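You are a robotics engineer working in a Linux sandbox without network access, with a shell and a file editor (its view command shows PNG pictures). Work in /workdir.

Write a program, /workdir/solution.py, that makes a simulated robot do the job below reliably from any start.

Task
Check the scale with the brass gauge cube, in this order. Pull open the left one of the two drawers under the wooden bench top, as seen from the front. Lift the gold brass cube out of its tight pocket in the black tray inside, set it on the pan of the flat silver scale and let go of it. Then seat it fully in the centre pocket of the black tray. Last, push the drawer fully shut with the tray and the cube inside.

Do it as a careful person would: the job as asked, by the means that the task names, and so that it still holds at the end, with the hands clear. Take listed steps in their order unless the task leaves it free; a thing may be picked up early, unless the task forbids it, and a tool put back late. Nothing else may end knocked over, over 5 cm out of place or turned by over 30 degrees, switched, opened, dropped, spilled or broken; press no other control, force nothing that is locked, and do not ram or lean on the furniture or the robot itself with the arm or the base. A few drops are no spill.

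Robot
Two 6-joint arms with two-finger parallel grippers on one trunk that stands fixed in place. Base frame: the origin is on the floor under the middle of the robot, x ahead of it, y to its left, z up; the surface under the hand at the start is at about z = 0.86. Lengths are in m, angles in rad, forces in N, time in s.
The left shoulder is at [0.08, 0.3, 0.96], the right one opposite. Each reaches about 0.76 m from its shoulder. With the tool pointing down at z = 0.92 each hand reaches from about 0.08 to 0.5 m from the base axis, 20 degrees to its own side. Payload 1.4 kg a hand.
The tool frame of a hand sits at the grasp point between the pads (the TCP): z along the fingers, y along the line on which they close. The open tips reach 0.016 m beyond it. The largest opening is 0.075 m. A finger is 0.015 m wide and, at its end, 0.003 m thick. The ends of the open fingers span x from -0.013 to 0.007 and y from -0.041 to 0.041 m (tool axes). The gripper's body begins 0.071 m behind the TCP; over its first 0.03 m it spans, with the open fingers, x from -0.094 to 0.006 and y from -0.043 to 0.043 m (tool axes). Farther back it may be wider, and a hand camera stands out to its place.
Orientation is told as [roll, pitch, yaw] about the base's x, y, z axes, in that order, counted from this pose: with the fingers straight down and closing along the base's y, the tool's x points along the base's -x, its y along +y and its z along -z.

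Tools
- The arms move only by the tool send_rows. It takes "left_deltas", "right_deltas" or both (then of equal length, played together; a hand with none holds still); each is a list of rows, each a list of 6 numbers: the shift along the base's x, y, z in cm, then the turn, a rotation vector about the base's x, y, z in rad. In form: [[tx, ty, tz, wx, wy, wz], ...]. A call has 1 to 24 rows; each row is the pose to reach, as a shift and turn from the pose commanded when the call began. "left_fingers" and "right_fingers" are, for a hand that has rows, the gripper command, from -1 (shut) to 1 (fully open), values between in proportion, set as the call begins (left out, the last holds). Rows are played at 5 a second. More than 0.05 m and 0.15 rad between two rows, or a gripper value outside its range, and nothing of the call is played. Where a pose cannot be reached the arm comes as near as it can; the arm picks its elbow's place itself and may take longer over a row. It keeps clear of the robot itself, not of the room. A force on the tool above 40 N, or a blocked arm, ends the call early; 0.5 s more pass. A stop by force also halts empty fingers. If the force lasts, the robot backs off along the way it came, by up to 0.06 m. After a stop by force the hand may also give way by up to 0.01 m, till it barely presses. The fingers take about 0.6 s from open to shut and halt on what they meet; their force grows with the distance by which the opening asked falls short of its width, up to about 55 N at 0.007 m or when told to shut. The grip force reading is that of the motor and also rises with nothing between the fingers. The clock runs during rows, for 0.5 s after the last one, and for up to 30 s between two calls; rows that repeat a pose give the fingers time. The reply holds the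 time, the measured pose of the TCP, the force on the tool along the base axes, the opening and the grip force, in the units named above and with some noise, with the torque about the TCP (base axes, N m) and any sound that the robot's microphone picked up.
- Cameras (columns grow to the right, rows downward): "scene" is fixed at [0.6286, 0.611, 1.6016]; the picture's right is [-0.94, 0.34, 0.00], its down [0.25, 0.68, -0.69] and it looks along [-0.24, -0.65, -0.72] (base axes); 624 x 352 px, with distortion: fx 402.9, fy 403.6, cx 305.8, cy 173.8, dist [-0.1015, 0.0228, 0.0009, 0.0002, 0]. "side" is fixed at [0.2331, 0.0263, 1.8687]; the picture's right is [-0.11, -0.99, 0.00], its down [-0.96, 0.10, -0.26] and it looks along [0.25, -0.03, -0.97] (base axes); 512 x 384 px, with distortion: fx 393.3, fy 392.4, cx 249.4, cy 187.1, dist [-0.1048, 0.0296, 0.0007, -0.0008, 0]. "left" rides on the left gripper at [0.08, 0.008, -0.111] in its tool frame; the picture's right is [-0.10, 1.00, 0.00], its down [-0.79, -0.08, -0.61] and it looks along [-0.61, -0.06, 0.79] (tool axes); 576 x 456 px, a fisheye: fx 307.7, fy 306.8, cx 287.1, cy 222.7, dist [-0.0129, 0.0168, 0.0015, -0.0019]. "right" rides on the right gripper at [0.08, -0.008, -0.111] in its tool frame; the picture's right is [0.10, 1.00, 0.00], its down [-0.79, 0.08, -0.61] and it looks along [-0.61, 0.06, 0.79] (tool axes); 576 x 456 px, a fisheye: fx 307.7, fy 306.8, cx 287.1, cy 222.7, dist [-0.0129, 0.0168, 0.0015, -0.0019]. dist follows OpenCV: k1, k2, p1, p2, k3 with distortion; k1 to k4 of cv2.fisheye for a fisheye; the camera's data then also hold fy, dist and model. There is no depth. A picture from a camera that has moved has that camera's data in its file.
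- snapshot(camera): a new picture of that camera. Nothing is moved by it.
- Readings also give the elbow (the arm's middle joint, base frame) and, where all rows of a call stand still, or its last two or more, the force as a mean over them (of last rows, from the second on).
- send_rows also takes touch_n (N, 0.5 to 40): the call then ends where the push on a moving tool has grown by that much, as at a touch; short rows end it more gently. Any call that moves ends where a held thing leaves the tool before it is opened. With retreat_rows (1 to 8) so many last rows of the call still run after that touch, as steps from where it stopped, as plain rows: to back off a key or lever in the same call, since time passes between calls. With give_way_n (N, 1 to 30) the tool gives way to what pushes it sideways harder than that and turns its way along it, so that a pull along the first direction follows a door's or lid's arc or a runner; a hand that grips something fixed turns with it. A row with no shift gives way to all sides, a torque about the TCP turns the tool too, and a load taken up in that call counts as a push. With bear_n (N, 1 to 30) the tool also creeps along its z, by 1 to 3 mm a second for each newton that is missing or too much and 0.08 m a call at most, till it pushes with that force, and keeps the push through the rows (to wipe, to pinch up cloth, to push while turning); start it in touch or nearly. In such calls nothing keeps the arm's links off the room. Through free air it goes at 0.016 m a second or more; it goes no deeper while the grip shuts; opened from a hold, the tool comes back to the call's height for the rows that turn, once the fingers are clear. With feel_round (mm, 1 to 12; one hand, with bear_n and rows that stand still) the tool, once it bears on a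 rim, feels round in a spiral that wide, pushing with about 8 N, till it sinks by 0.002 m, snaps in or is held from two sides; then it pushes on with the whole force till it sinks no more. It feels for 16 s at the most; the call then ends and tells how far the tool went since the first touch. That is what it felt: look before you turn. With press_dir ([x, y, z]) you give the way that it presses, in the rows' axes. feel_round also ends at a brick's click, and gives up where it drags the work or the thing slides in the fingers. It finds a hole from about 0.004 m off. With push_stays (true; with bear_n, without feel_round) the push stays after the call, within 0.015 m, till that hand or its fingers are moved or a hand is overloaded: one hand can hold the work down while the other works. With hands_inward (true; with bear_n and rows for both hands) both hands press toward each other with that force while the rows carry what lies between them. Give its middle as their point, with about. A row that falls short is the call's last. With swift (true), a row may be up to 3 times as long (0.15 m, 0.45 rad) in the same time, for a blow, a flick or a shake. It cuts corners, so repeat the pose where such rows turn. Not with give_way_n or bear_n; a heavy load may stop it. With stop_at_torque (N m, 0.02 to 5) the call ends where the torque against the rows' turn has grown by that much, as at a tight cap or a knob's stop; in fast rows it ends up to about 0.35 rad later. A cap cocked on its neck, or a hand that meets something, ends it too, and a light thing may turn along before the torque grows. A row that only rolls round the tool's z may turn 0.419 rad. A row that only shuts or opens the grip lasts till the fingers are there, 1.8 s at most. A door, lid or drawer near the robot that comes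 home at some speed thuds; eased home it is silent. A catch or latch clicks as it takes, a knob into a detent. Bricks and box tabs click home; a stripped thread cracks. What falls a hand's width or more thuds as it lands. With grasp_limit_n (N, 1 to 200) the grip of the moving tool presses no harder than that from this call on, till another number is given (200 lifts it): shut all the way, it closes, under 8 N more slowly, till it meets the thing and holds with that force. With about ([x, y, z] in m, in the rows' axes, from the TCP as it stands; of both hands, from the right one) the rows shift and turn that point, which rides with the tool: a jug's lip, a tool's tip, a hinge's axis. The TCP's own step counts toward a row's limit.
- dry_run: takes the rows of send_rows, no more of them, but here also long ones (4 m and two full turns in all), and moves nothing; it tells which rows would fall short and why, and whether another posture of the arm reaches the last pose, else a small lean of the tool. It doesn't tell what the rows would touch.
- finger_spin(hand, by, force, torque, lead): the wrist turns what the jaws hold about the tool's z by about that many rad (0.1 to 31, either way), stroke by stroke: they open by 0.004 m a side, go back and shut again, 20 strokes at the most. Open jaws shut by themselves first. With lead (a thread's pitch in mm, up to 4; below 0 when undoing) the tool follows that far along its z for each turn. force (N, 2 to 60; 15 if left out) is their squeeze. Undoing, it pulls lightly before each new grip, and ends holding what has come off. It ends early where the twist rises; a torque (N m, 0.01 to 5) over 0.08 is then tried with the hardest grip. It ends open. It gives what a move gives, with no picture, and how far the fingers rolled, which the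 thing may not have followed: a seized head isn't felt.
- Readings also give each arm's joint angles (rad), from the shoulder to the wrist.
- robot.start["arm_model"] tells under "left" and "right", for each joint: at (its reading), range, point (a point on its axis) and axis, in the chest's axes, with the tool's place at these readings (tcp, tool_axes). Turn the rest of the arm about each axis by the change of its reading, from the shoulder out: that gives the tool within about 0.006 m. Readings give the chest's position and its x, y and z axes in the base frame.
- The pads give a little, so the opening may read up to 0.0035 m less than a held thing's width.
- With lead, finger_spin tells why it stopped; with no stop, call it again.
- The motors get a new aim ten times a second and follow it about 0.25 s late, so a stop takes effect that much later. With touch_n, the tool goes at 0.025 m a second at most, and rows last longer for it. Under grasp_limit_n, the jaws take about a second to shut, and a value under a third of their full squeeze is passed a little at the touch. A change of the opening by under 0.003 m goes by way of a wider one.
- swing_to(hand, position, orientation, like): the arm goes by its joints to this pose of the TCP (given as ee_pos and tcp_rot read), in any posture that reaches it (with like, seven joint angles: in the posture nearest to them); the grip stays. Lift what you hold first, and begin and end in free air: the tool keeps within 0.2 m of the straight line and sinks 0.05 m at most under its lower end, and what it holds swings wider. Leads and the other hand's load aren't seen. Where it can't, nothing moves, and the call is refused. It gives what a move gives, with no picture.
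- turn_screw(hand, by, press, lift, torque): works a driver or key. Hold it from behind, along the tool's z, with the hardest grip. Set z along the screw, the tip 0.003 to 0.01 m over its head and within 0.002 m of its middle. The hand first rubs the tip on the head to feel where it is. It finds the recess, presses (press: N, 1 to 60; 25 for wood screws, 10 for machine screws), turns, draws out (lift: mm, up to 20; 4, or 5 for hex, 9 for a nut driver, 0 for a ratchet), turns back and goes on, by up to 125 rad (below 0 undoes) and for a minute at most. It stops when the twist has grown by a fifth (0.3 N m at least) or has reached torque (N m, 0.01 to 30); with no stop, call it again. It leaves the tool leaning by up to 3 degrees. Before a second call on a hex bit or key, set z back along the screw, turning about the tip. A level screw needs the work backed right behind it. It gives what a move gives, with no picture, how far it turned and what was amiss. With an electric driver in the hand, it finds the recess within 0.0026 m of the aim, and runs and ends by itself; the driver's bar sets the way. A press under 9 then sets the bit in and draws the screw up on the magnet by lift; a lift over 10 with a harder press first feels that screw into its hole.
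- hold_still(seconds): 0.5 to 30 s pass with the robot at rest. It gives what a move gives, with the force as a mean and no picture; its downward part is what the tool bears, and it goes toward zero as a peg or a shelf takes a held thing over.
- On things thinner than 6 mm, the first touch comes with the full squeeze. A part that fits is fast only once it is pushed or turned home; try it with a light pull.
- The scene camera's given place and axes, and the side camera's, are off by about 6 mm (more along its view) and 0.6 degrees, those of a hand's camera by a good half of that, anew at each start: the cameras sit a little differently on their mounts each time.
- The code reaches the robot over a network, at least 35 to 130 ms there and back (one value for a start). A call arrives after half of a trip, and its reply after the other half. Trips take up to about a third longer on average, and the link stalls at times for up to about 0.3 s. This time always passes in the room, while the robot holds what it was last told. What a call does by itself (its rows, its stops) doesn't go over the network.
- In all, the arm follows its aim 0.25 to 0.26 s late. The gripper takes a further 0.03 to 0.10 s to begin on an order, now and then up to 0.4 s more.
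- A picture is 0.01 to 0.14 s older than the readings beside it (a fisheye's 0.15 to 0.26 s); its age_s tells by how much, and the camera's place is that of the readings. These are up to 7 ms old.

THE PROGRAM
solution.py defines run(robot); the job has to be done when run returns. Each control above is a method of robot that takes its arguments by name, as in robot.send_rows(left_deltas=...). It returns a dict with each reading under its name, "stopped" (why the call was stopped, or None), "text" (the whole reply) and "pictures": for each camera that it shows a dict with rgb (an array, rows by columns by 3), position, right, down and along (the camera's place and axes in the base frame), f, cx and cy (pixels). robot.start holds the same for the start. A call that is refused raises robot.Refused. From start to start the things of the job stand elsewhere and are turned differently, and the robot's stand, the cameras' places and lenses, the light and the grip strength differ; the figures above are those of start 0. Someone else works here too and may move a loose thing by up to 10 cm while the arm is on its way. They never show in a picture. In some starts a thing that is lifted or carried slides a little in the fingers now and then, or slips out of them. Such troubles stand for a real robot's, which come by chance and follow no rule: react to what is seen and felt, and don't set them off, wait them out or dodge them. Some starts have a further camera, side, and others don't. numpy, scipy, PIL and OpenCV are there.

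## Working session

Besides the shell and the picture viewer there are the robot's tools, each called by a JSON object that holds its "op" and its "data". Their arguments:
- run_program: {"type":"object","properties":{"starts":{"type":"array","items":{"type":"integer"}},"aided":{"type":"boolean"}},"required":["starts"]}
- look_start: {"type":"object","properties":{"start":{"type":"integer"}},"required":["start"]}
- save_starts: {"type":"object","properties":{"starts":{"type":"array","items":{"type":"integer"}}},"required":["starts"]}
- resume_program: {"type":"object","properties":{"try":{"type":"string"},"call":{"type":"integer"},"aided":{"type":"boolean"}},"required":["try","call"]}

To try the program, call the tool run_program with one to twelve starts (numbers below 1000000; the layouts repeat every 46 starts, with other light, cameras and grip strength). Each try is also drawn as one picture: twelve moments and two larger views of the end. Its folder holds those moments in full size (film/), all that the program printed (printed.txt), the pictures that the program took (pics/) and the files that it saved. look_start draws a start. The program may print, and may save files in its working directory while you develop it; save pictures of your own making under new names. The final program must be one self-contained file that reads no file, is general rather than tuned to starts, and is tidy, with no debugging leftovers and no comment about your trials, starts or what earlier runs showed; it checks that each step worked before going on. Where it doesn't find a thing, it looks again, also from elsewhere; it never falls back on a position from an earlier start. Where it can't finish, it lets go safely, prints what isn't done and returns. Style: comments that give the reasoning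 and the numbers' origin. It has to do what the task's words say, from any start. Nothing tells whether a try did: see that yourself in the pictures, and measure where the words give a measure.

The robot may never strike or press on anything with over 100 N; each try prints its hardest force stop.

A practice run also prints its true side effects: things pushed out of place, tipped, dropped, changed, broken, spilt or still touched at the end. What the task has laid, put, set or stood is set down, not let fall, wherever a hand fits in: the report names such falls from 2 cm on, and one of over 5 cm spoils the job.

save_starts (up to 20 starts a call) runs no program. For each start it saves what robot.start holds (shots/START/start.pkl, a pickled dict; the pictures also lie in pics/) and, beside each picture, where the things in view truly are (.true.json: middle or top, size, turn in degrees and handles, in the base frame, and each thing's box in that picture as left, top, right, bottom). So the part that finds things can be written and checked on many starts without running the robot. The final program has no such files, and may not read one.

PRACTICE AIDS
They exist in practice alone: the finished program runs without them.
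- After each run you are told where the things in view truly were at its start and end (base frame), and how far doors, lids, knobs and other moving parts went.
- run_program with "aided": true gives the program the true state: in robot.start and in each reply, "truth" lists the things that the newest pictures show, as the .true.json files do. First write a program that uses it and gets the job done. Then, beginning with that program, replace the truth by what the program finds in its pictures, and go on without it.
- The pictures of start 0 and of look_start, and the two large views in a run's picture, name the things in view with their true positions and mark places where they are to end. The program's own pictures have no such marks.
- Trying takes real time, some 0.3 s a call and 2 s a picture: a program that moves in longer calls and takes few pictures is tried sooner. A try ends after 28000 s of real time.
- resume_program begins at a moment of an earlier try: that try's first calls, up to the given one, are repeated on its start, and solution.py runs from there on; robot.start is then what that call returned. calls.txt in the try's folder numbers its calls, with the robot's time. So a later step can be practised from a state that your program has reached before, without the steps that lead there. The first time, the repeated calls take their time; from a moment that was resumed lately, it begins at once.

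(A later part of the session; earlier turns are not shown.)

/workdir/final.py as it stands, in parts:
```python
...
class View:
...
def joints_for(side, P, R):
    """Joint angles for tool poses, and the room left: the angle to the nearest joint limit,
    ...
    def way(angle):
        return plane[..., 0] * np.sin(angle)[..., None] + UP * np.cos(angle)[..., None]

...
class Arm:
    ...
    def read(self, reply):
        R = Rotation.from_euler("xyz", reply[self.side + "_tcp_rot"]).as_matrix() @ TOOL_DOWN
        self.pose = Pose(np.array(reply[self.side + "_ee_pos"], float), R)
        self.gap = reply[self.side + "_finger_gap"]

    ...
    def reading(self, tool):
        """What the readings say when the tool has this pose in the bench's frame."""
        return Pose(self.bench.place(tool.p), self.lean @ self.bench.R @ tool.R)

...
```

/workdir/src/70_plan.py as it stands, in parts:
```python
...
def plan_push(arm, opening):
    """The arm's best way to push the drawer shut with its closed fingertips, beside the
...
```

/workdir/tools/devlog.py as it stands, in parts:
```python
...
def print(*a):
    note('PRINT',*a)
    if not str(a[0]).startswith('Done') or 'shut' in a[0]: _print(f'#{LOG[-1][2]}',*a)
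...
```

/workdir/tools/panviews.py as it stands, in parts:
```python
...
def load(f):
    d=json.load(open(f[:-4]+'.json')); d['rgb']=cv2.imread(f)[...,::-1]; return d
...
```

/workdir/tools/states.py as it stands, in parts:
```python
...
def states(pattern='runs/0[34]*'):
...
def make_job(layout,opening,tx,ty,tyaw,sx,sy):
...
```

View /tmp/pan0.png

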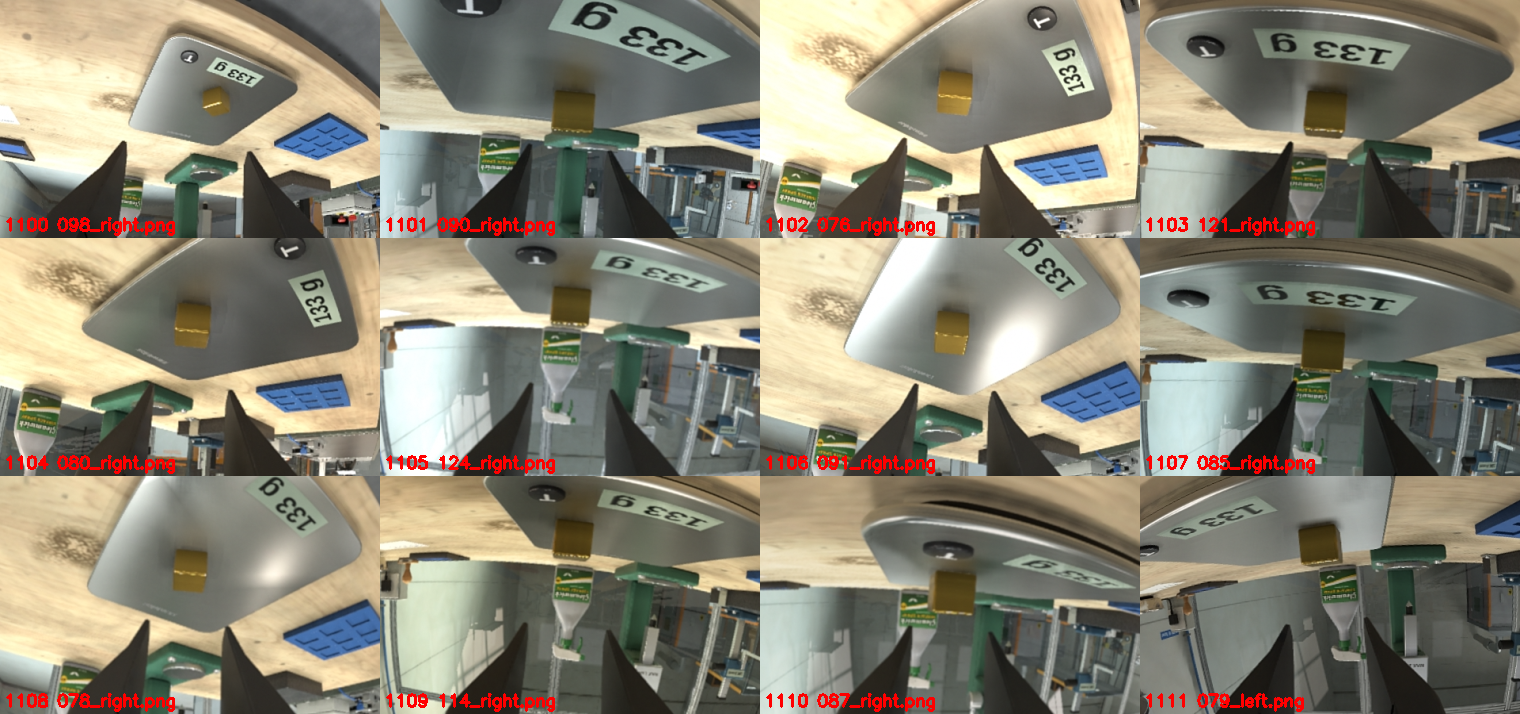

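View /tmp/end0.png

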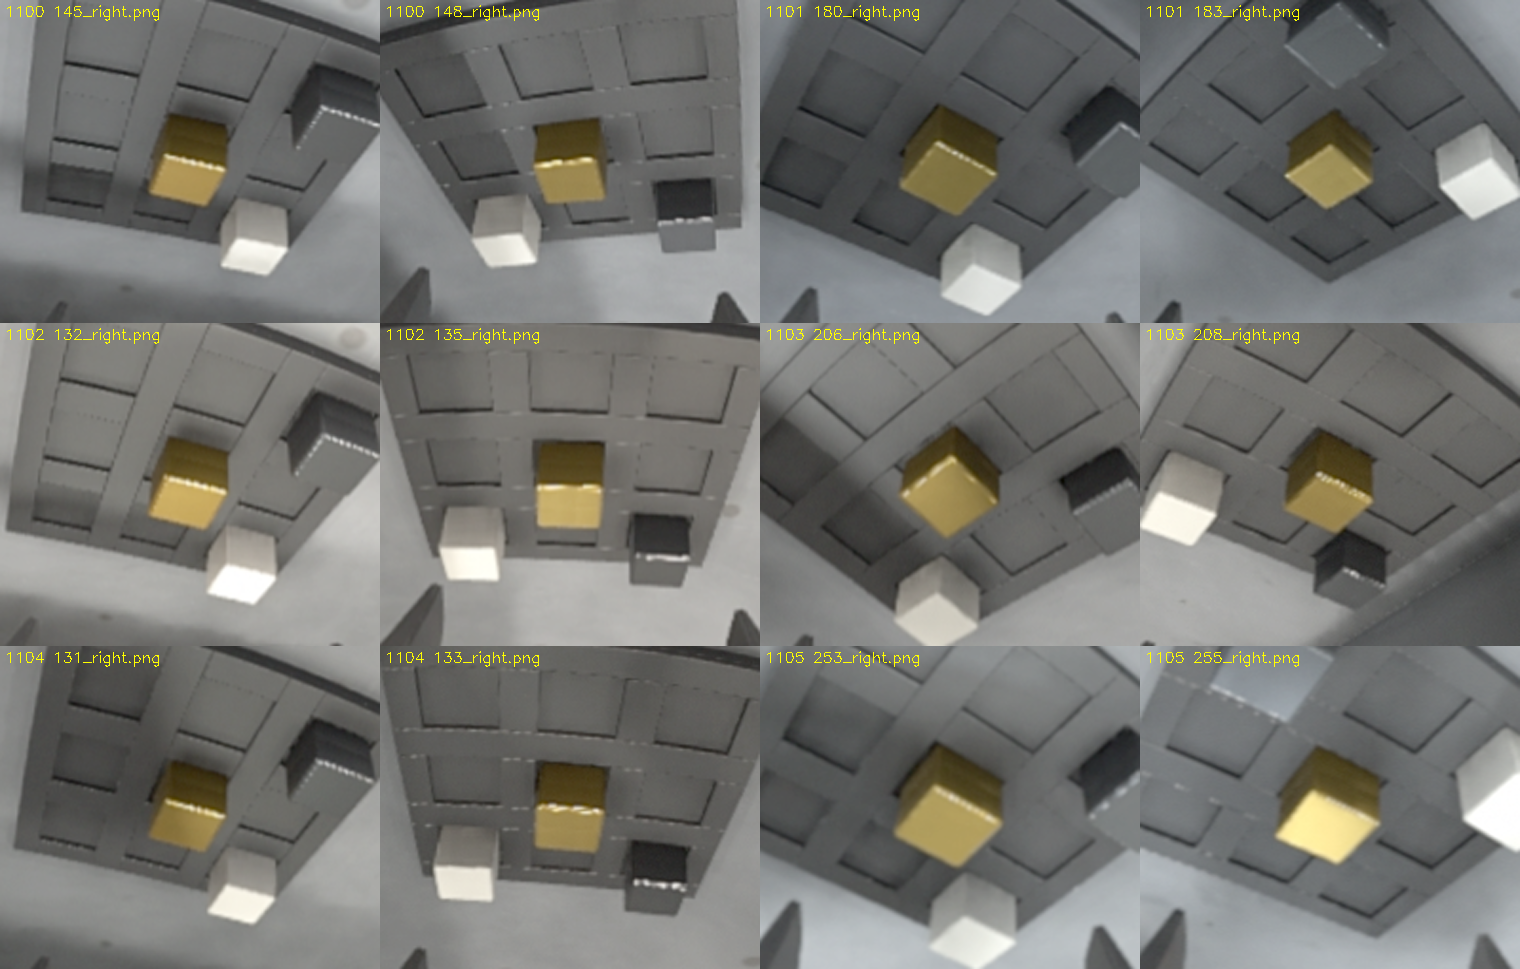

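View /tmp/end1.png

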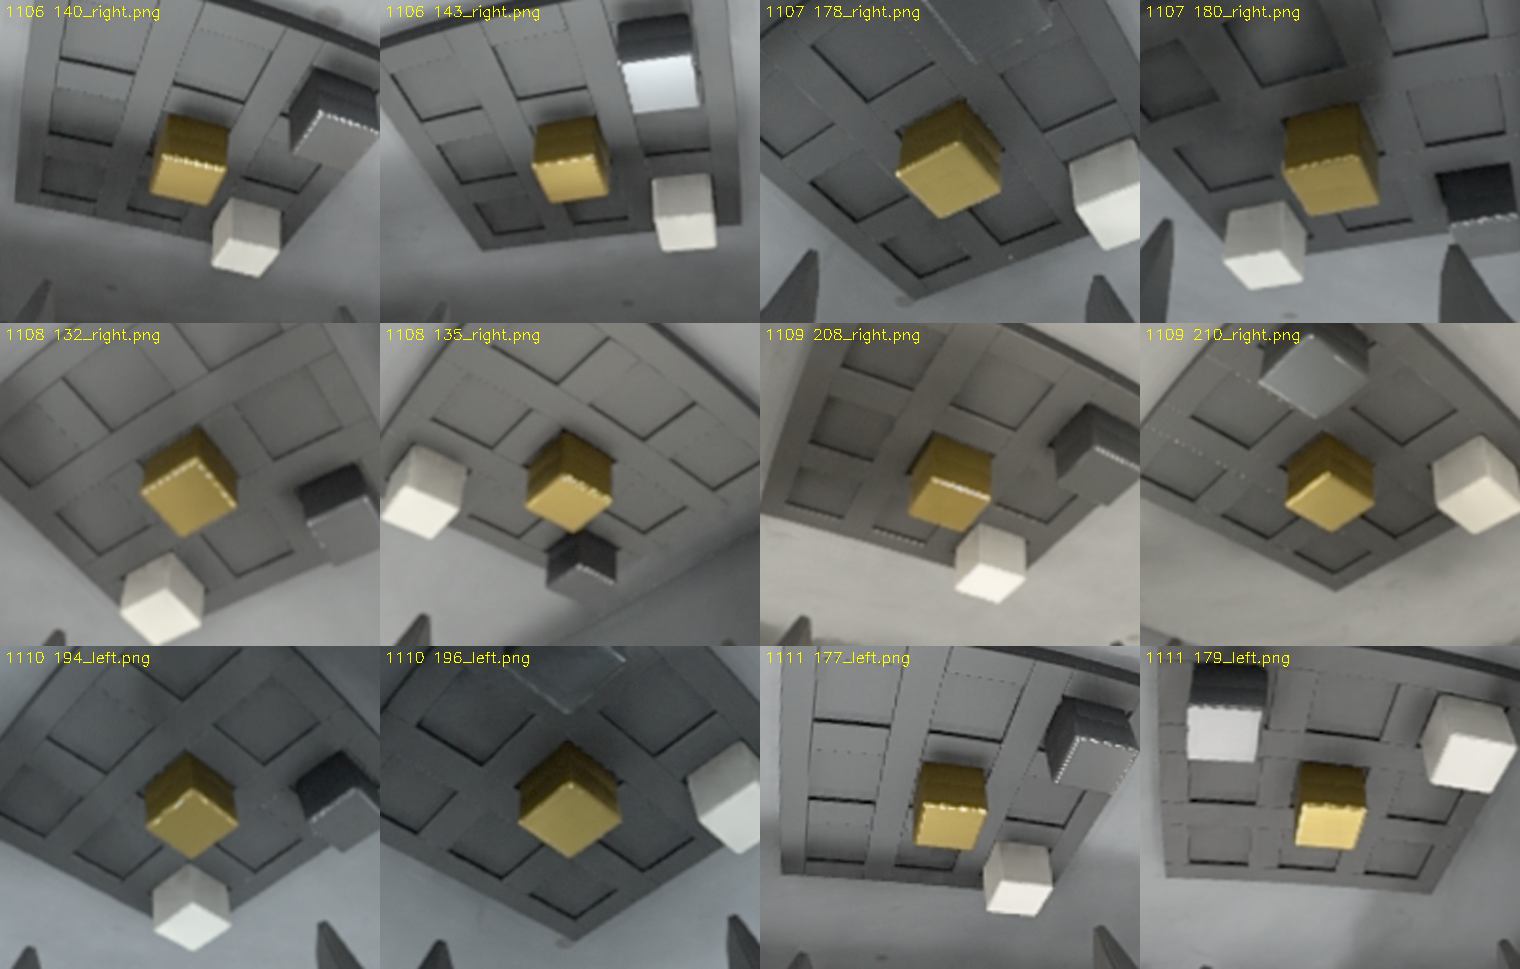

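```bash
cd /workdir && grep -h -i -E "stopped.*force" runs/0[4-6]*/log.txt | awk '{print $4}' | sort | uniq -c; for f in $(grep -l -i -E "shut_drawer.*stopped.*force" runs/0[4-6]*/log.txt | tail -3) runs/061_start1069/log.txt runs/061_start1078/log.txt; do echo $f; grep shut_drawer $f | tail -5 | cut -c1-430; done
```

```text
      6 press<shut_drawer
runs/050_start1024/log.txt
#114 t=217.8 l press<shut_drawer n=6 d=[0. 0. 0.] p=[0.6296, -0.1191, 0.7624] F=[-8.4, 7.6, 2.6] gap=0.0002/15.7  
#115 t=219.6 l press<shut_drawer n=6 d=[0. 0. 0.] p=[0.6393, -0.1296, 0.764] F=[-7.5, 6.8, 0.4] gap=0.0002/15.9  
#116 t=221.3 l press<shut_drawer n=6 d=[0. 0. 0.] p=[0.6529, -0.1372, 0.7826] F=[-8.2, 5.5, 2.5] gap=0.0002/0.1 stopped in row 6 (left hand): the force on the tool passed its limit at 40 N (the readings are from after the stop); the commanded pose is now the measured one ['heard: click', 'stopped in row 6 (left hand): the force on the tool passed its limit at 40 N (the readings are from after the stop); the commanded pose is n
#117 t=222.5 l press<shut_drawer n=6 d=[0. 0. 0.] p=[0.6527, -0.1372, 0.7827] F=[-8.1, 6.3, 2.8] gap=0.0002/0.0 stopped in row 3 (left hand): the force on the tool passed its limit at 40 N (the readings are from after the stop); the commanded pose is now the measured one ['stopped in row 3 (left hand): the force on the tool passed its limit at 40 N (the readings are from after the stop); the commanded pose is now the measured 
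#118 t=224.1 l shut_drawer n=5 d=[-70.7  70.7   0. ] p=[0.579, -0.067, 0.7694] F=[4.2, -4.1, -5.6] gap=0.0002/0.1  
runs/051_start1036/log.txt
#151 t=266.6 l shut_drawer n=8 d=[ 39.2 -39.2  -2.9] p=[0.6245, -0.1106, 0.7747] F=[-10.8, 9.4, 6.4] gap=0.0004/0.0  
#152 t=268.4 l press<shut_drawer n=6 d=[0. 0. 0.] p=[0.6345, -0.1201, 0.7755] F=[-5.6, 4.9, 2.1] gap=0.0004/0.0  
#153 t=270.0 l press<shut_drawer n=6 d=[0. 0. 0.] p=[0.6478, -0.1283, 0.7959] F=[-1.4, 1.2, 0.1] gap=0.0005/0.2 stopped in row 6 (left hand): the force on the tool passed its limit at 43 N (the readings are from after the stop); the commanded pose is now the measured one ['heard: click', 'stopped in row 6 (left hand): the force on the tool passed its limit at 43 N (the readings are from after the stop); the commanded pose is n
#154 t=271.2 l press<shut_drawer n=6 d=[0. 0. 0.] p=[0.6479, -0.1283, 0.796] F=[-3.1, 2.2, 1.1] gap=0.0005/0.0 stopped in row 4 (left hand): the force on the tool passed its limit at 40 N (the readings are from after the stop); the commanded pose is now the measured one ['stopped in row 4 (left hand): the force on the tool passed its limit at 40 N (the readings are from after the stop); the commanded pose is now the measured o
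#155 t=272.8 l shut_drawer n=5 d=[-70.7  70.7   0. ] p=[0.5754, -0.0602, 0.7836] F=[4.3, -3.4, -5.8] gap=0.0005/0.0  
runs/054_start1048/log.txt
#137 t=248.7 l press<shut_drawer n=6 d=[0. 0. 0.] p=[0.6296, -0.1167, 0.7664] F=[-8.6, 7.1, 2.9] gap=0.0/14.5  
#138 t=250.5 l press<shut_drawer n=6 d=[0. 0. 0.] p=[0.6408, -0.1277, 0.7702] F=[-5.9, 4.1, 2.2] gap=0.0/15.0  
#139 t=251.9 l press<shut_drawer n=6 d=[0. 0. 0.] p=[0.6499, -0.1332, 0.7872] F=[-4.3, 2.3, 1.9] gap=0.0/0.3 stopped in row 5 (left hand): the force on the tool passed its limit at 40 N (the readings are from after the stop); the commanded pose is now the measured one ['heard: click', 'stopped in row 5 (left hand): the force on the tool passed its limit at 40 N (the readings are from after the stop); the commanded pose is now 
#140 t=253.1 l press<shut_drawer n=6 d=[0. 0. 0.] p=[0.6499, -0.1331, 0.7873] F=[-5.9, 3.1, 1.1] gap=0.0/0.4 stopped in row 4 (left hand): the force on the tool passed its limit at 40 N (the readings are from after the stop); the commanded pose is now the measured one ['stopped in row 4 (left hand): the force on the tool passed its limit at 40 N (the readings are from after the stop); the commanded pose is now the measured one
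#141 t=254.6 l shut_drawer n=5 d=[-70.7  70.7   0. ] p=[0.5776, -0.0633, 0.7748] F=[5.7, -4.3, -5.7] gap=0.0/0.0  
runs/061_start1069/log.txt
#211 t=324.1 l press<shut_drawer n=6 d=[0. 0. 0.] p=[0.6167, 0.4779, 0.7805] F=[-9.5, -3.4, 3.0] gap=0.0/2.0  
#212 t=325.9 l press<shut_drawer n=6 d=[0. 0. 0.] p=[0.6295, 0.478, 0.7806] F=[-7.2, -3.2, 3.1] gap=0.0/2.2  
#213 t=327.7 l press<shut_drawer n=6 d=[0. 0. 0.] p=[0.6457, 0.4835, 0.7872] F=[-11.3, -1.0, 2.5] gap=0.0/2.0  ['heard: click']
#214 t=329.4 l press<shut_drawer n=6 d=[0. 0. 0.] p=[0.6458, 0.4836, 0.7869] F=[-14.8, -4.6, 4.6] gap=0.0/1.8  
#215 t=331.0 l shut_drawer n=5 d=[-100.    -0.9    0. ] p=[0.5556, 0.4791, 0.7825] F=[3.6, -0.3, -2.5] gap=0.0/1.7  
runs/061_start1078/log.txt
#125 t=192.1 r press<shut_drawer n=6 d=[0. 0. 0.] p=[0.559, -0.2484, 0.7908] F=[-7.1, 1.0, 2.3] gap=0.0/29.3  
#126 t=193.9 r press<shut_drawer n=6 d=[0. 0. 0.] p=[0.5754, -0.2584, 0.7963] F=[-3.3, -0.7, 2.3] gap=0.0/28.7  ['heard: click']
#127 t=195.8 r press<shut_drawer n=6 d=[0. 0. 0.] p=[0.5778, -0.2606, 0.7946] F=[-6.4, -0.1, 3.8] gap=0.0/29.2  
#128 t=197.6 r press<shut_drawer n=6 d=[0. 0. 0.] p=[0.5778, -0.2606, 0.7946] F=[-8.1, -0.2, 2.9] gap=0.0/29.8  
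#129 t=199.2 r shut_drawer n=5 d=[-70.1  71.3   0. ] p=[0.513, -0.1953, 0.7849] F=[4.8, 2.6, -4.7] gap=0.0/29.5  
```

```bash
cd /workdir && cat > /tmp/t_push.py <<'E'
import sys,json
exec(open('/workdir/tools/states.py').read())
S=states('runs/0[56]*')
for name,lay,st in S:
    job=make_job(lay,*st); room=job.room
    L=[l for l in open(f'/workdir/runs/{name}/log.txt') if 'shut_drawer' in l]
    if not L: continue
    stops=sum('passed its limit' in l for l in L)
    try: LG=load(name)
    except Exception: continue
    last=[x for x in LG if x[0].startswith('press<shut')]
    bend=[np.round(x[4][x[1]+'_joint angles'][3],2) for x in last]
    for opening in room.opening*np.linspace(1,.5,6):
        offers=[(plan_push(a,opening+0.015),a) for a in job.arms]
        (cost,way),arm=min(offers,key=lambda x:x[0][0])
        if cost<12: break
    j,rm=joints_for(arm.side,*arm.reading(way[-1]))
    print(name[4:],lay,'stops',stops,last[-1][1][0],'open',round(room.opening,2),round(opening,2),arm.side[0],[round(float(o[0][0]),1) for o in offers],'bend',j[2].round(2),'y',way[-1].p[1].round(2),'read',*bend)
E
python3 /tmp/t_push.py
```

```text
start1024 12 stops 2 l open 0.42 0.42 l [5.1, 22.1] bend 0.71 y -0.12 read 1.08 0.95 0.82 0.82
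start1027 15 stops 0 l open 0.44 0.44 l [5.8, 1142.9] bend 0.62 y -0.21 read 1.05 1.03
start1028 16 stops 0 l open 0.44 0.4 l [5.8, 1197.9] bend 1.31 y 0.3 read 1.65 1.6 1.52 1.45 1.44
start1030 18 stops 0 l open 0.38 0.38 l [4.9, 28.6] bend 1.0 y -0.12 read 1.44 1.34 1.3 1.29
start1031 19 stops 0 r open 0.38 0.38 l [10.9, 10.9] bend 1.6 y 0.3 read 1.64 1.6 1.6
start1032 20 stops 0 r open 0.42 0.38 r [1567.7, 5.8] bend 1.34 y -0.21 read 1.66 1.64 1.61 1.61
start1035 23 stops 0 l open 0.36 0.36 l [5.2, 22.1] bend 1.09 y -0.12 read 1.44 1.35 1.29 1.29
start1036 24 stops 2 l open 0.42 0.42 l [5.1, 22.1] bend 0.71 y -0.12 read 1.09 0.98 0.98
start1037 25 stops 0 l open 0.42 0.42 l [5.1, 22.1] bend 0.71 y -0.12 read 1.22 1.11 0.98 0.82 0.82
start1038 26 stops 0 r open 0.34 0.34 l [4.9, 4.9] bend 1.49 y 0.21 read 1.85 1.85
start1039 27 stops 0 l open 0.4 0.4 l [5.1, 168.9] bend 1.0 y -0.12 read 1.31 1.2 1.13 1.12
start1040 28 stops 0 r open 0.35 0.35 r [5.1, 5.1] bend 1.47 y -0.3 read 1.79 1.73 1.65 1.64
start1042 30 stops 0 l open 0.36 0.36 l [5.4, 22.1] bend 1.09 y -0.12 read 1.54 1.45 1.35 1.35
start1044 32 stops 0 l open 0.42 0.42 l [5.8, 1680.7] bend 1.0 y -0.12 read 1.36 1.27 1.15 1.13
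start1045 33 stops 0 r open 0.37 0.37 r [5.9, 5.9] bend 1.62 y -0.21 read 1.96 1.9 1.83 1.78 1.78
start1048 36 stops 2 l open 0.44 0.44 l [5.3, 96.2] bend 0.71 y -0.12 read 1.11 0.97 0.9 0.89
start1050 38 stops 0 l open 0.37 0.37 r [5.8, 5.8] bend 1.31 y -0.3 read 1.93 1.86 1.86
start1052 40 stops 0 r open 0.38 0.38 r [7.6, 7.6] bend 1.36 y -0.12 read 1.78 1.75 1.75
start1068 10 stops 0 r open 0.32 0.32 l [5.0, 5.0] bend 1.52 y 0.3 read 1.87 1.81 1.81
start1069 11 stops 0 l open 0.44 0.4 l [5.8, 1187.8] bend 1.31 y 0.3 read 1.73 1.67 1.59 1.59
start1077 19 stops 0 r open 0.38 0.38 l [9.0, 9.0] bend 1.27 y 0.12 read 1.91 1.83 1.83
start1078 20 stops 0 r open 0.41 0.41 r [1567.9, 5.9] bend 1.34 y -0.21 read 1.66 1.65 1.62 1.61 1.61
```

{"op": "run_program", "data": {"starts": [1112,1113,1114,1115,1116,1117,1118,1119,1120,1121,1122,1123]}}

```text
start 1112: the program ran to its end; ended at 300 s after 202 calls; force stops 0; side effects: none; picture: runs/063_start1112/film.png
truly, at the start (base frame, m): left inspection bench drawer middle [0.869, 0.034, 0.737], slid to 0.0 (shut 0.0, open 0.445); parts scale pan top [0.818, -0.15, 0.878], turned -90.0 degrees; parts scale tare button middle [0.714, -0.205, 0.879], slid to -0.0 (shut 0.0, open 0.002)
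truly, at the end (base frame, m): left inspection bench drawer middle [0.869, 0.034, 0.737], slid to -0.0 (shut 0.0, open 0.445); brass cube middle [0.838, -0.051, 0.727], turned 90.0 degrees; parts scale pan top [0.818, -0.15, 0.878], turned -90.0 degrees; black sample tray middle centre pocket top [0.839, -0.053, 0.715], turned -90.0 degrees
truly, parts that move: left inspection bench drawer slides from 0 (shut) to 445 (open) mm: 0 at the start, 0 to 396.5 on the way, -0 at the end; parts scale tare button slides from 0 (shut) to 2 (open) mm: -0 at the start, -0 to -0 on the way, -0 at the end; press ram slides from 0 (shut) to 38 (open) mm: -0 at the start, -0 to -0 on the way, -0 at the end; press lever turns from 0 (shut) to 90 (open) degrees: -0 at the start, -0 to -0 on the way, -0 at the end
Done: open the left drawer.
Done: set the cube on the scale.
Done: seat the cube in the centre pocket.
Done: shut the drawer.

start 1113: the program ran to its end; ended at 196 s after 121 calls; force stops 0; side effects: none; picture: runs/063_start1113/film.png
truly, at the start (base frame, m): left inspection bench drawer middle [0.851, -0.167, 0.737], slid to 0.0 (shut 0.0, open 0.445); parts scale pan top [0.684, -0.26, 0.878], turned -135.0 degrees; parts scale tare button middle [0.572, -0.226, 0.879], slid to -0.0 (shut 0.0, open 0.002); hand brush middle [0.318, -0.502, 0.899], turned -132.0 degrees
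truly, at the end (base frame, m): left inspection bench drawer middle [0.851, -0.167, 0.737], slid to -0.0 (shut 0.0, open 0.445); parts scale pan top [0.684, -0.26, 0.878], turned -135.0 degrees; hand brush middle [0.318, -0.502, 0.899], turned -132.0 degrees; inspection card middle [0.537, -0.636, 0.86], turned -131.0 degrees
truly, parts that move: left inspection bench drawer slides from 0 (shut) to 445 (open) mm: 0 at the start, 0 to 430.4 on the way, -0 at the end; parts scale tare button slides from 0 (shut) to 2 (open) mm: -0 at the start, -0 to -0 on the way, -0 at the end; right inspection bench drawer slides from 0 (shut) to 445 (open) mm: 0 at the start, 0 to 0 on the way, 0 at the end; press ram slides from 0 (shut) to 38 (open) mm: -0 at the start, -0 to -0 on the way, -0 at the end; press lever turns from 0 (shut) to 90 (open) degrees: -0 at the start, -0 to -0 on the way, -0 at the end
Done: open the left drawer.
Done: set the cube on the scale.
Done: seat the cube in the centre pocket.
Done: shut the drawer.

start 1114: the program ran to its end; ended at 252 s after 161 calls; force stops 0; side effects: none; picture: runs/063_start1114/film.png
truly, at the start (base frame, m): left inspection bench drawer middle [0.819, 0.084, 0.737], slid to 0.0 (shut 0.0, open 0.445); parts scale pan top [0.768, -0.1, 0.878], turned -90.0 degrees; parts scale tare button middle [0.664, -0.155, 0.879], slid to -0.0 (shut 0.0, open 0.002); hand brush middle [0.68, -0.53, 0.899], turned -87.0 degrees; parts scale middle [0.75, -0.1, 0.869], turned -90.0 degrees
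truly, at the end (base frame, m): left inspection bench drawer middle [0.819, 0.084, 0.737], slid to -0.0 (shut 0.0, open 0.445); brass cube middle [0.789, 0.068, 0.727], turned -89.0 degrees; parts scale pan top [0.768, -0.1, 0.878], turned -90.0 degrees
truly, parts that move: left inspection bench drawer slides from 0 (shut) to 445 (open) mm: 0 at the start, 0 to 346.9 on the way, -0 at the end; parts scale tare button slides from 0 (shut) to 2 (open) mm: -0 at the start, -0 to -0 on the way, -0 at the end; press ram slides from 0 (shut) to 38 (open) mm: -0 at the start, -0 to -0 on the way, -0 at the end; press lever turns from 0 (shut) to 90 (open) degrees: -0 at the start, -0 to -0 on the way, -0 at the end
Done: open the left drawer.
Done: set the cube on the scale.
Done: seat the cube in the centre pocket.
Done: shut the drawer.

start 1115: the program ran to its end; ended at 285 s after 203 calls; force stops 0; side effects: none; picture: runs/063_start1115/film.png
truly, at the start (base frame, m): left inspection bench drawer middle [0.819, 0.184, 0.737], slid to 0.0 (shut 0.0, open 0.445); parts scale pan top [0.768, 0.0, 0.878], turned -90.0 degrees; hand brush middle [0.68, -0.43, 0.899], turned -87.0 degrees; parts scale tare button middle [0.664, -0.055, 0.879], slid to -0.0 (shut 0.0, open 0.002)
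truly, at the end (base frame, m): left inspection bench drawer middle [0.819, 0.184, 0.737], slid to -0.0 (shut 0.0, open 0.445); brass cube middle [0.902, 0.04, 0.727], turned 90.0 degrees; parts scale pan top [0.768, 0.0, 0.878], turned -90.0 degrees
truly, parts that move: left inspection bench drawer slides from 0 (shut) to 445 (open) mm: 0 at the start, 0 to 374.3 on the way, -0 at the end; parts scale tare button slides from 0 (shut) to 2 (open) mm: -0 at the start, -0 to -0 on the way, -0 at the end; press ram slides from 0 (shut) to 38 (open) mm: -0 at the start, -0 to -0 on the way, -0 at the end; press lever turns from 0 (shut) to 90 (open) degrees: -0 at the start, -0 to -0 on the way, -0 at the end
Done: open the left drawer.
Setback: the cube has slipped out of the fingers.
Done: set the cube on the scale.
Setback: the cube has slipped out of the fingers.
Done: seat the cube in the centre pocket.
Done: shut the drawer.

start 1116: the program ran to its end; ended at 204 s after 114 calls; force stops 1, the hardest at 40 N; side effects: none; picture: runs/063_start1116/film.png
truly, at the start (base frame, m): left inspection bench drawer middle [0.851, -0.167, 0.737], slid to 0.0 (shut 0.0, open 0.445); parts scale pan top [0.684, -0.26, 0.878], turned -135.0 degrees; parts scale tare button middle [0.572, -0.226, 0.879], slid to -0.0 (shut 0.0, open 0.002); hand brush middle [0.318, -0.502, 0.899], turned -132.0 degrees
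truly, at the end (base frame, m): left inspection bench drawer middle [0.851, -0.167, 0.737], slid to -0.0 (shut 0.0, open 0.445); parts scale pan top [0.684, -0.26, 0.878], turned -135.0 degrees; hand brush middle [0.318, -0.502, 0.899], turned -132.0 degrees; inspection card middle [0.537, -0.636, 0.86], turned -131.0 degrees
truly, parts that move: left inspection bench drawer slides from 0 (shut) to 445 (open) mm: 0 at the start, 0 to 418.8 on the way, -0 at the end; parts scale tare button slides from 0 (shut) to 2 (open) mm: -0 at the start, -0 to -0 on the way, -0 at the end; press ram slides from 0 (shut) to 38 (open) mm: -0 at the start, -0 to -0 on the way, -0 at the end; press lever turns from 0 (shut) to 90 (open) degrees: -0 at the start, -0 to -0 on the way, -0 at the end
Done: open the left drawer.
Done: set the cube on the scale.
Done: seat the cube in the centre pocket.
Done: shut the drawer.

start 1117: the program ran to its end; ended at 505 s after 362 calls; force stops 0; side effects: none; picture: runs/063_start1117/film.png
truly, at the start (base frame, m): left inspection bench drawer middle [0.869, 0.034, 0.737], slid to 0.0 (shut 0.0, open 0.445); parts scale pan top [0.818, -0.15, 0.878], turned -90.0 degrees; parts scale tare button middle [0.714, -0.205, 0.879], slid to -0.0 (shut 0.0, open 0.002)
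truly, at the end (base frame, m): left inspection bench drawer middle [0.869, 0.034, 0.737], slid to -0.0 (shut 0.0, open 0.445); brass cube middle [0.899, -0.112, 0.727], turned -89.0 degrees; parts scale pan top [0.818, -0.15, 0.878], turned -90.0 degrees
truly, parts that move: left inspection bench drawer slides from 0 (shut) to 445 (open) mm: 0 at the start, 0 to 409.9 on the way, -0 at the end; parts scale tare button slides from 0 (shut) to 2 (open) mm: -0 at the start, -0 to -0 on the way, -0 at the end; press ram slides from 0 (shut) to 38 (open) mm: -0 at the start, -0 to -0 on the way, -0 at the end
Done: open the left drawer.
Setback: the scale has been moved.
Setback: the cube's place has turned out to be beyond reach.
Setback: the cube has slipped out of the fingers.
Done: set the cube on the scale.
Setback: the right hand was stopped as it rose.
Done: seat the cube in the centre pocket.
Done: shut the drawer.

start 1118: the program ran to its end; ended at 296 s after 189 calls; force stops 0; side effects: none; picture: runs/063_start1118/film.png
truly, at the start (base frame, m): left inspection bench drawer middle [0.851, -0.096, 0.737], slid to 0.0 (shut 0.0, open 0.445); parts scale pan top [0.684, -0.19, 0.878], turned -135.0 degrees; parts scale tare button middle [0.572, -0.155, 0.879], slid to -0.0 (shut 0.0, open 0.002); parts scale middle [0.672, -0.177, 0.869], turned -135.0 degrees; hand brush middle [0.318, -0.432, 0.899], turned -132.0 degrees; inspection card middle [0.537, -0.566, 0.86], turned -131.0 degrees; right inspection bench drawer middle [0.35, -0.596, 0.737], slid to 0.0 (shut 0.0, open 0.445); reject dish middle [0.467, -0.721, 0.881], turned -135.0 degrees; ink pad middle [0.679, -0.707, 0.868], turned -135.0 degrees
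truly, at the end (base frame, m): left inspection bench drawer middle [0.851, -0.096, 0.737], slid to -0.0 (shut 0.0, open 0.445); brass cube middle [0.83, -0.076, 0.727], turned -136.0 degrees; parts scale pan top [0.684, -0.19, 0.878], turned -135.0 degrees; black sample tray middle centre pocket top [0.832, -0.076, 0.715], turned -136.0 degrees; hand brush middle [0.318, -0.432, 0.899], turned -132.0 degrees; microfibre cloth middle [0.131, -0.741, 0.863]; inspection card middle [0.537, -0.566, 0.86], turned -131.0 degrees; right inspection bench drawer middle [0.35, -0.596, 0.737], slid to 0.0 (shut 0.0, open 0.445); reject dish middle [0.467, -0.721, 0.881], turned -135.0 degrees
truly, parts that move: left inspection bench drawer slides from 0 (shut) to 445 (open) mm: 0 at the start, 0 to 421.8 on the way, -0 at the end; parts scale tare button slides from 0 (shut) to 2 (open) mm: -0 at the start, -0 to -0 on the way, -0 at the end; right inspection bench drawer slides from 0 (shut) to 445 (open) mm: 0 at the start, 0 to 0 on the way, 0 at the end; press ram slides from 0 (shut) to 38 (open) mm: -0 at the start, -0 to -0 on the way, -0 at the end; press lever turns from 0 (shut) to 90 (open) degrees: -0 at the start, -0 to -0 on the way, -0 at the end
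Done: open the left drawer.
Done: set the cube on the scale.
Setback: the fingers did not close squarely on the cube.
Setback: the cube has slipped out of the fingers.
Done: seat the cube in the centre pocket.
Done: shut the drawer.

start 1119: the program ran to its end; ended at 279 s after 175 calls; force stops 0; side effects: none; picture: runs/063_start1119/film.png
truly, at the start (base frame, m): left inspection bench drawer middle [0.886, -0.131, 0.737], slid to 0.0 (shut 0.0, open 0.445); parts scale pan top [0.72, -0.225, 0.878], turned -135.0 degrees; hand brush middle [0.353, -0.467, 0.899], turned -132.0 degrees; parts scale tare button middle [0.607, -0.19, 0.879], slid to -0.0 (shut 0.0, open 0.002)
truly, at the end (base frame, m): left inspection bench drawer middle [0.886, -0.131, 0.737], slid to -0.0 (shut 0.0, open 0.445); brass cube middle [0.893, -0.349, 0.727], turned -46.0 degrees; parts scale pan top [0.72, -0.225, 0.878], turned -135.0 degrees; hand brush middle [0.353, -0.467, 0.899], turned -132.0 degrees; microfibre cloth middle [0.166, -0.777, 0.863]; right inspection bench drawer middle [0.386, -0.632, 0.737], slid to 0.0 (shut 0.0, open 0.445); inspection card middle [0.573, -0.601, 0.86], turned -131.0 degrees
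truly, parts that move: left inspection bench drawer slides from 0 (shut) to 445 (open) mm: 0 at the start, 0 to 445 on the way, -0 at the end; parts scale tare button slides from 0 (shut) to 2 (open) mm: -0 at the start, -0 to -0 on the way, -0 at the end; right inspection bench drawer slides from 0 (shut) to 445 (open) mm: 0 at the start, 0 to 0 on the way, 0 at the end; press ram slides from 0 (shut) to 38 (open) mm: -0 at the start, -0 to -0 on the way, -0 at the end; press lever turns from 0 (shut) to 90 (open) degrees: -0 at the start, -0 to -0 on the way, -0 at the end
Done: open the left drawer.
Setback: the fingers missed the drawer's rim.
Setback: the scale has been moved.
Done: set the cube on the scale.
Done: seat the cube in the centre pocket.
Done: shut the drawer.

start 1120: the program ran to its end; ended at 489 s after 312 calls; force stops 0; side effects: none; picture: runs/063_start1120/film.png
truly, at the start (base frame, m): left inspection bench drawer middle [0.819, 0.184, 0.737], slid to 0.0 (shut 0.0, open 0.445); parts scale pan top [0.768, 0.0, 0.878], turned -90.0 degrees; hand brush middle [0.68, -0.43, 0.899], turned -87.0 degrees; parts scale tare button middle [0.664, -0.055, 0.879], slid to -0.0 (shut 0.0, open 0.002)
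truly, at the end (base frame, m): left inspection bench drawer middle [0.375, 0.184, 0.737], slid to 0.4449 (shut 0.0, open 0.445); brass cube middle [0.349, 0.088, 0.719], turned -10.0 degrees; parts scale pan top [0.768, 0.0, 0.878], turned -90.0 degrees; black sample tray middle centre pocket top [0.476, 0.033, 0.715], turned -90.0 degrees
truly, parts that move: left inspection bench drawer slides from 0 (shut) to 445 (open) mm: 0 at the start, 0 to 445 on the way, 444.9 at the end; parts scale tare button slides from 0 (shut) to 2 (open) mm: -0 at the start, -0 to -0 on the way, -0 at the end; press ram slides from 0 (shut) to 38 (open) mm: -0 at the start, -0 to -0 on the way, -0 at the end
Setback: the fingers missed the handle.
Setback: the drawer did not come out with the hand.
Done: open the left drawer.
Setback: the scale is not where it was.
Setback: the scale is not where it was.
Setback: the scale is not where it was.
Setback: the scale is not where it was.
Setback: the scale is not where it was.
Setback: the scale is not where it was.
Not done, since it was not seen to have worked: set the cube on the scale; seat the cube in the centre pocket; shut the drawer.

start 1121: the program ran to its end; ended at 399 s after 271 calls; force stops 0; side effects: none; picture: runs/063_start1121/film.png
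truly, at the start (base frame, m): left inspection bench drawer middle [0.869, 0.034, 0.737], slid to 0.0 (shut 0.0, open 0.445); parts scale pan top [0.818, -0.15, 0.878], turned -90.0 degrees; parts scale tare button middle [0.714, -0.205, 0.879], slid to -0.0 (shut 0.0, open 0.002)
truly, at the end (base frame, m): left inspection bench drawer middle [0.869, 0.034, 0.737], slid to -0.0 (shut 0.0, open 0.445); brass cube middle [0.816, -0.117, 0.727], turned 91.0 degrees; parts scale pan top [0.818, -0.15, 0.878], turned -90.0 degrees
truly, parts that move: left inspection bench drawer slides from 0 (shut) to 445 (open) mm: 0 at the start, 0 to 407.5 on the way, -0 at the end; parts scale tare button slides from 0 (shut) to 2 (open) mm: -0 at the start, -0 to -0 on the way, -0 at the end; press ram slides from 0 (shut) to 38 (open) mm: -0 at the start, -0 to -0 on the way, -0 at the end; right inspection bench drawer slides from 0 (shut) to 445 (open) mm: 0 at the start, 0 to 0 on the way, 0 at the end
Done: open the left drawer.
Setback: the cube has slipped out of the fingers.
Setback: the cube has slipped out of the fingers.
Setback: the cube has slipped out of the fingers.
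Done: set the cube on the scale.
Setback: the cube has slipped out of the fingers.
Done: seat the cube in the centre pocket.
Done: shut the drawer.

start 1122: the program ran to its end; ended at 381 s after 260 calls; force stops 0; side effects: none; picture: runs/063_start1122/film.png
truly, at the start (base frame, m): left inspection bench drawer middle [0.816, -0.131, 0.737], slid to 0.0 (shut 0.0, open 0.445); parts scale pan top [0.649, -0.225, 0.878], turned -135.0 degrees; hand brush middle [0.283, -0.467, 0.899], turned -132.0 degrees; parts scale middle [0.636, -0.212, 0.869], turned -135.0 degrees; inspection card middle [0.502, -0.601, 0.86], turned -131.0 degrees; right inspection bench drawer middle [0.315, -0.632, 0.737], slid to 0.0 (shut 0.0, open 0.445)
truly, at the end (base frame, m): left inspection bench drawer middle [0.816, -0.131, 0.737], slid to -0.0 (shut 0.0, open 0.445); brass cube middle [0.761, -0.148, 0.727], turned -133.0 degrees; parts scale pan top [0.649, -0.225, 0.878], turned -135.0 degrees; black sample tray middle centre pocket top [0.762, -0.149, 0.715], turned -132.0 degrees; hand brush middle [0.283, -0.467, 0.899], turned -132.0 degrees; inspection card middle [0.502, -0.601, 0.86], turned -131.0 degrees; right inspection bench drawer middle [0.315, -0.632, 0.737], slid to 0.0 (shut 0.0, open 0.445); reject dish middle [0.431, -0.757, 0.881], turned -135.0 degrees; microfibre cloth middle [0.096, -0.777, 0.863]; parts scale tare button middle [0.537, -0.19, 0.879], slid to -0.0 (shut 0.0, open 0.002)
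truly, parts that move: left inspection bench drawer slides from 0 (shut) to 445 (open) mm: 0 at the start, 0 to 426 on the way, -0 at the end; right inspection bench drawer slides from 0 (shut) to 445 (open) mm: 0 at the start, 0 to 0 on the way, 0 at the end; parts scale tare button slides from 0 (shut) to 2 (open) mm: -0 at the start, -0 to -0 on the way, -0 at the end; press ram slides from 0 (shut) to 38 (open) mm: -0 at the start, -0 to -0 on the way, -0 at the end; press lever turns from 0 (shut) to 90 (open) degrees: -0 at the start, -0 to -0 on the way, -0 at the end
Done: open the left drawer.
Done: set the cube on the scale.
Setback: the fingers did not close squarely on the cube.
Done: seat the cube in the centre pocket.
Done: shut the drawer.

start 1123: the program ran to its end; ended at 237 s after 155 calls; force stops 0; side effects: none; picture: runs/063_start1123/film.png
truly, at the start (base frame, m): left inspection bench drawer middle [0.819, -0.016, 0.737], slid to 0.0 (shut 0.0, open 0.445); parts scale pan top [0.768, -0.2, 0.878], turned -90.0 degrees; parts scale tare button middle [0.664, -0.255, 0.879], slid to -0.0 (shut 0.0, open 0.002)
truly, at the end (base frame, m): left inspection bench drawer middle [0.819, -0.016, 0.737], slid to -0.0 (shut 0.0, open 0.445); brass cube middle [0.787, -0.251, 0.727], turned 89.0 degrees; parts scale pan top [0.768, -0.2, 0.878], turned -90.0 degrees
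truly, parts that move: left inspection bench drawer slides from 0 (shut) to 445 (open) mm: 0 at the start, 0 to 360 on the way, -0 at the end; parts scale tare button slides from 0 (shut) to 2 (open) mm: -0 at the start, -0 to -0 on the way, -0 at the end; press ram slides from 0 (shut) to 38 (open) mm: -0 at the start, -0 to -0 on the way, -0 at the end; press lever turns from 0 (shut) to 90 (open) degrees: -0 at the start, -0 to -0 on the way, -0 at the end; right inspection bench drawer slides from 0 (shut) to 445 (open) mm: 0 at the start, 0 to 0 on the way, 0 at the end
Done: open the left drawer.
Done: set the cube on the scale.
Done: seat the cube in the centre pocket.
Done: shut the drawer.
```

```bash
cd /workdir && cat tools/pm.py; python3 - <<'E'
import glob,json,os,numpy as np
for f in sorted(glob.glob('/workdir/runs/063_start1120/pics/*.json'),key=lambda f:int(os.path.basename(f).split('_')[0])):
    d=json.load(open(f)); a=np.array(d['along'])
    print(os.path.basename(f)[:5],np.round(d['position'],2),round(np.degrees(np.arctan2(a[1],a[0]))),round(np.degrees(np.arcsin(-a[2]))),end=' | ')
E
```

```text
import sys,cv2,glob,numpy as np
run=sys.argv[1]; k=float(sys.argv[2]); ims=[]
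for n in sys.argv[3:]:
    f=glob.glob(f'/workdir/runs/{run}/pics/{int(n):03d}_*.png')[0]; im=cv2.imread(f); im=cv2.resize(im,(int(576*k),int(456*k)),interpolation=cv2.INTER_AREA)
    cv2.putText(im,f.split('/')[-1],(4,18),0,0.6,(0,255,255),2); ims.append(im)
c=min(len(ims),int(3/k))
while len(ims)%c: ims.append(np.zeros_like(ims[0]))
cv2.imwrite('/tmp/ov.png',np.vstack([np.hstack(ims[i:i+c]) for i in range(0,len(ims),c)]))
000_l [0.19 0.21 1.14] -6 52 | 000_s [0.23 0.5  1.72] -58 56 | 000_s [ 0.19 -0.18  1.88] 53 69 | 000_r [ 0.32 -0.31  1.  ] 6 52 | 001_s [0.23 0.5  1.72] -58 56 | 004_l [0.16 0.31 1.1 ] -3 8 | 008_l [0.42 0.26 0.84] -39 19 | 011_l [0.48 0.27 0.82] -43 21 | 022_s [0.23 0.5  1.72] -58 56 | 025_l [0.16 0.31 1.1 ] -3 7 | 029_l [0.42 0.22 0.84] -29 19 | 031_l [0.44 0.23 0.82] -30 19 | 060_s [0.23 0.5  1.72] -58 56 | 064_l [0.17 0.3  1.09] -2 7 | 066_l [0.43 0.25 0.83] -40 17 | 069_l [0.41 0.28 0.82] -40 20 | 072_l [0.46 0.27 0.82] -39 19 | 085_l [0.35 0.13 1.04] -8 40 | 088_l [0.42 0.1  1.05] -6 12 | 102_l [0.36 0.07 0.98] -24 45 | 104_l [0.34 0.01 0.95] -9 45 | 106_l [0.34 0.01 0.92] -8 47 | 108_l [0.34 0.   0.88] -9 47 | 111_l [0.34 0.01 0.85] -9 48 | 120_l [0.34 0.01 0.92] -10 47 | 122_l [0.35 0.11 0.96] 32 46 | 126_l [0.35 0.11 0.89] 32 46 | 130_l [0.35 0.11 0.87] 32 47 | 141_l [0.35 0.11 0.93] 31 45 | 145_r [0.29 0.05 0.86] 43 9 | 147_r [0.32 0.05 0.82] 42 9 | 149_r [0.33 0.06 0.78] 42 9 | 153_r [0.34 0.07 0.76] 42 9 | 164_r [0.33 0.06 0.84] 43 8 | 166_r [ 0.51 -0.1   0.95] 17 -10 | 168_r [ 0.51 -0.12  1.  ] 25 2 | 170_r [ 0.51 -0.12  1.  ] 25 2 | 173_r [ 0.32 -0.1   0.88] 82 10 | 177_r [ 0.32 -0.07  0.83] 83 11 | 181_r [ 0.32 -0.06  0.81] 83 11 | 194_r [ 0.33 -0.08  0.86] 83 8 | 197_r [ 0.32 -0.11  0.83] 82 5 | 199_r [ 0.32 -0.08  0.8 ] 83 3 | 201_r [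 0.33 -0.07  0.77] 82 3 | 205_r [ 0.33 -0.06  0.75] 82 3 | 213_r [ 0.32 -0.07  0.81] 82 3 | 215_r [ 0.53 -0.1   0.95] 18 -11 | 217_r [ 0.48 -0.05  0.97] 12 0 | 220_r [ 0.32 -0.1   0.85] 83 8 | 223_r [ 0.32 -0.08  0.8 ] 83 7 | 225_r [ 0.32 -0.06  0.78] 83 7 | 235_r [ 0.33 -0.08  0.84] 82 4 | 237_r [ 0.32 -0.1   0.84] 82 5 | 239_r [ 0.33 -0.08  0.8 ] 82 3 | 241_r [ 0.33 -0.06  0.77] 82 4 | 243_r [ 0.33 -0.05  0.75] 82 4 | 252_r [ 0.34 -0.06  0.82] 82 2 | 254_r [ 0.54 -0.1   0.95] 18 -11 | 256_r [ 0.48 -0.05  0.97] 11 0 | 259_r [ 0.31 -0.09  0.85] 83 7 | 261_r [ 0.32 -0.08  0.81] 83 8 | 265_r [ 0.32 -0.06  0.78] 83 7 | 273_r [ 0.33 -0.08  0.84] 83 5 | 276_r [ 0.32 -0.11  0.84] 83 5 | 278_r [ 0.33 -0.09  0.81] 83 3 | 280_r [ 0.33 -0.07  0.77] 82 4 | 282_r [ 0.33 -0.06  0.75] 82 4 | 290_r [ 0.33 -0.07  0.82] 82 3 | 293_r [ 0.53 -0.1   0.96] 18 -11 | 295_r [ 0.48 -0.05  0.98] 11 0 | 297_r [ 0.31 -0.1   0.86] 82 7 | 299_r [ 0.32 -0.07  0.81] 83 7 | 301_r [ 0.32 -0.06  0.78] 83 7 | 311_r [ 0.33 -0.07  0.85] 82 3 | 313_r [ 0.32 -0.1   0.84] 82 5 | 315_r [ 0.32 -0.08  0.8 ] 82 3 | 317_r [ 0.33 -0.06  0.77] 82 4 | 319_r [ 0.33 -0.05  0.75] 81 4 | 328_r [ 0.32 -0.06  0.82] 81 3 | 330_r [ 0.54 -0.1   0.95] 18 -11 | 332_r [ 0.48 -0.05  0.97] 11 0 | 334_r [ 0.54 -0.1   0.96] 17 -13 | 336_r [ 0.51 -0.12  0.99] 26 3 | 338_r [ 0.51 -0.12  0.99] 26 3 | 340_r [ 0.32 -0.1   0.86] 82 6 | 342_r [ 0.32 -0.07  0.81] 84 6 | 345_r [ 0.32 -0.06  0.79] 83 7 | 354_r [ 0.33 -0.08  0.85] 83 4 | 
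```

```bash
cd /workdir && python3 tools/pm.py 063_start1120 0.75 11 31 72 88 166 168 215 217
```

```text
(no output)
```

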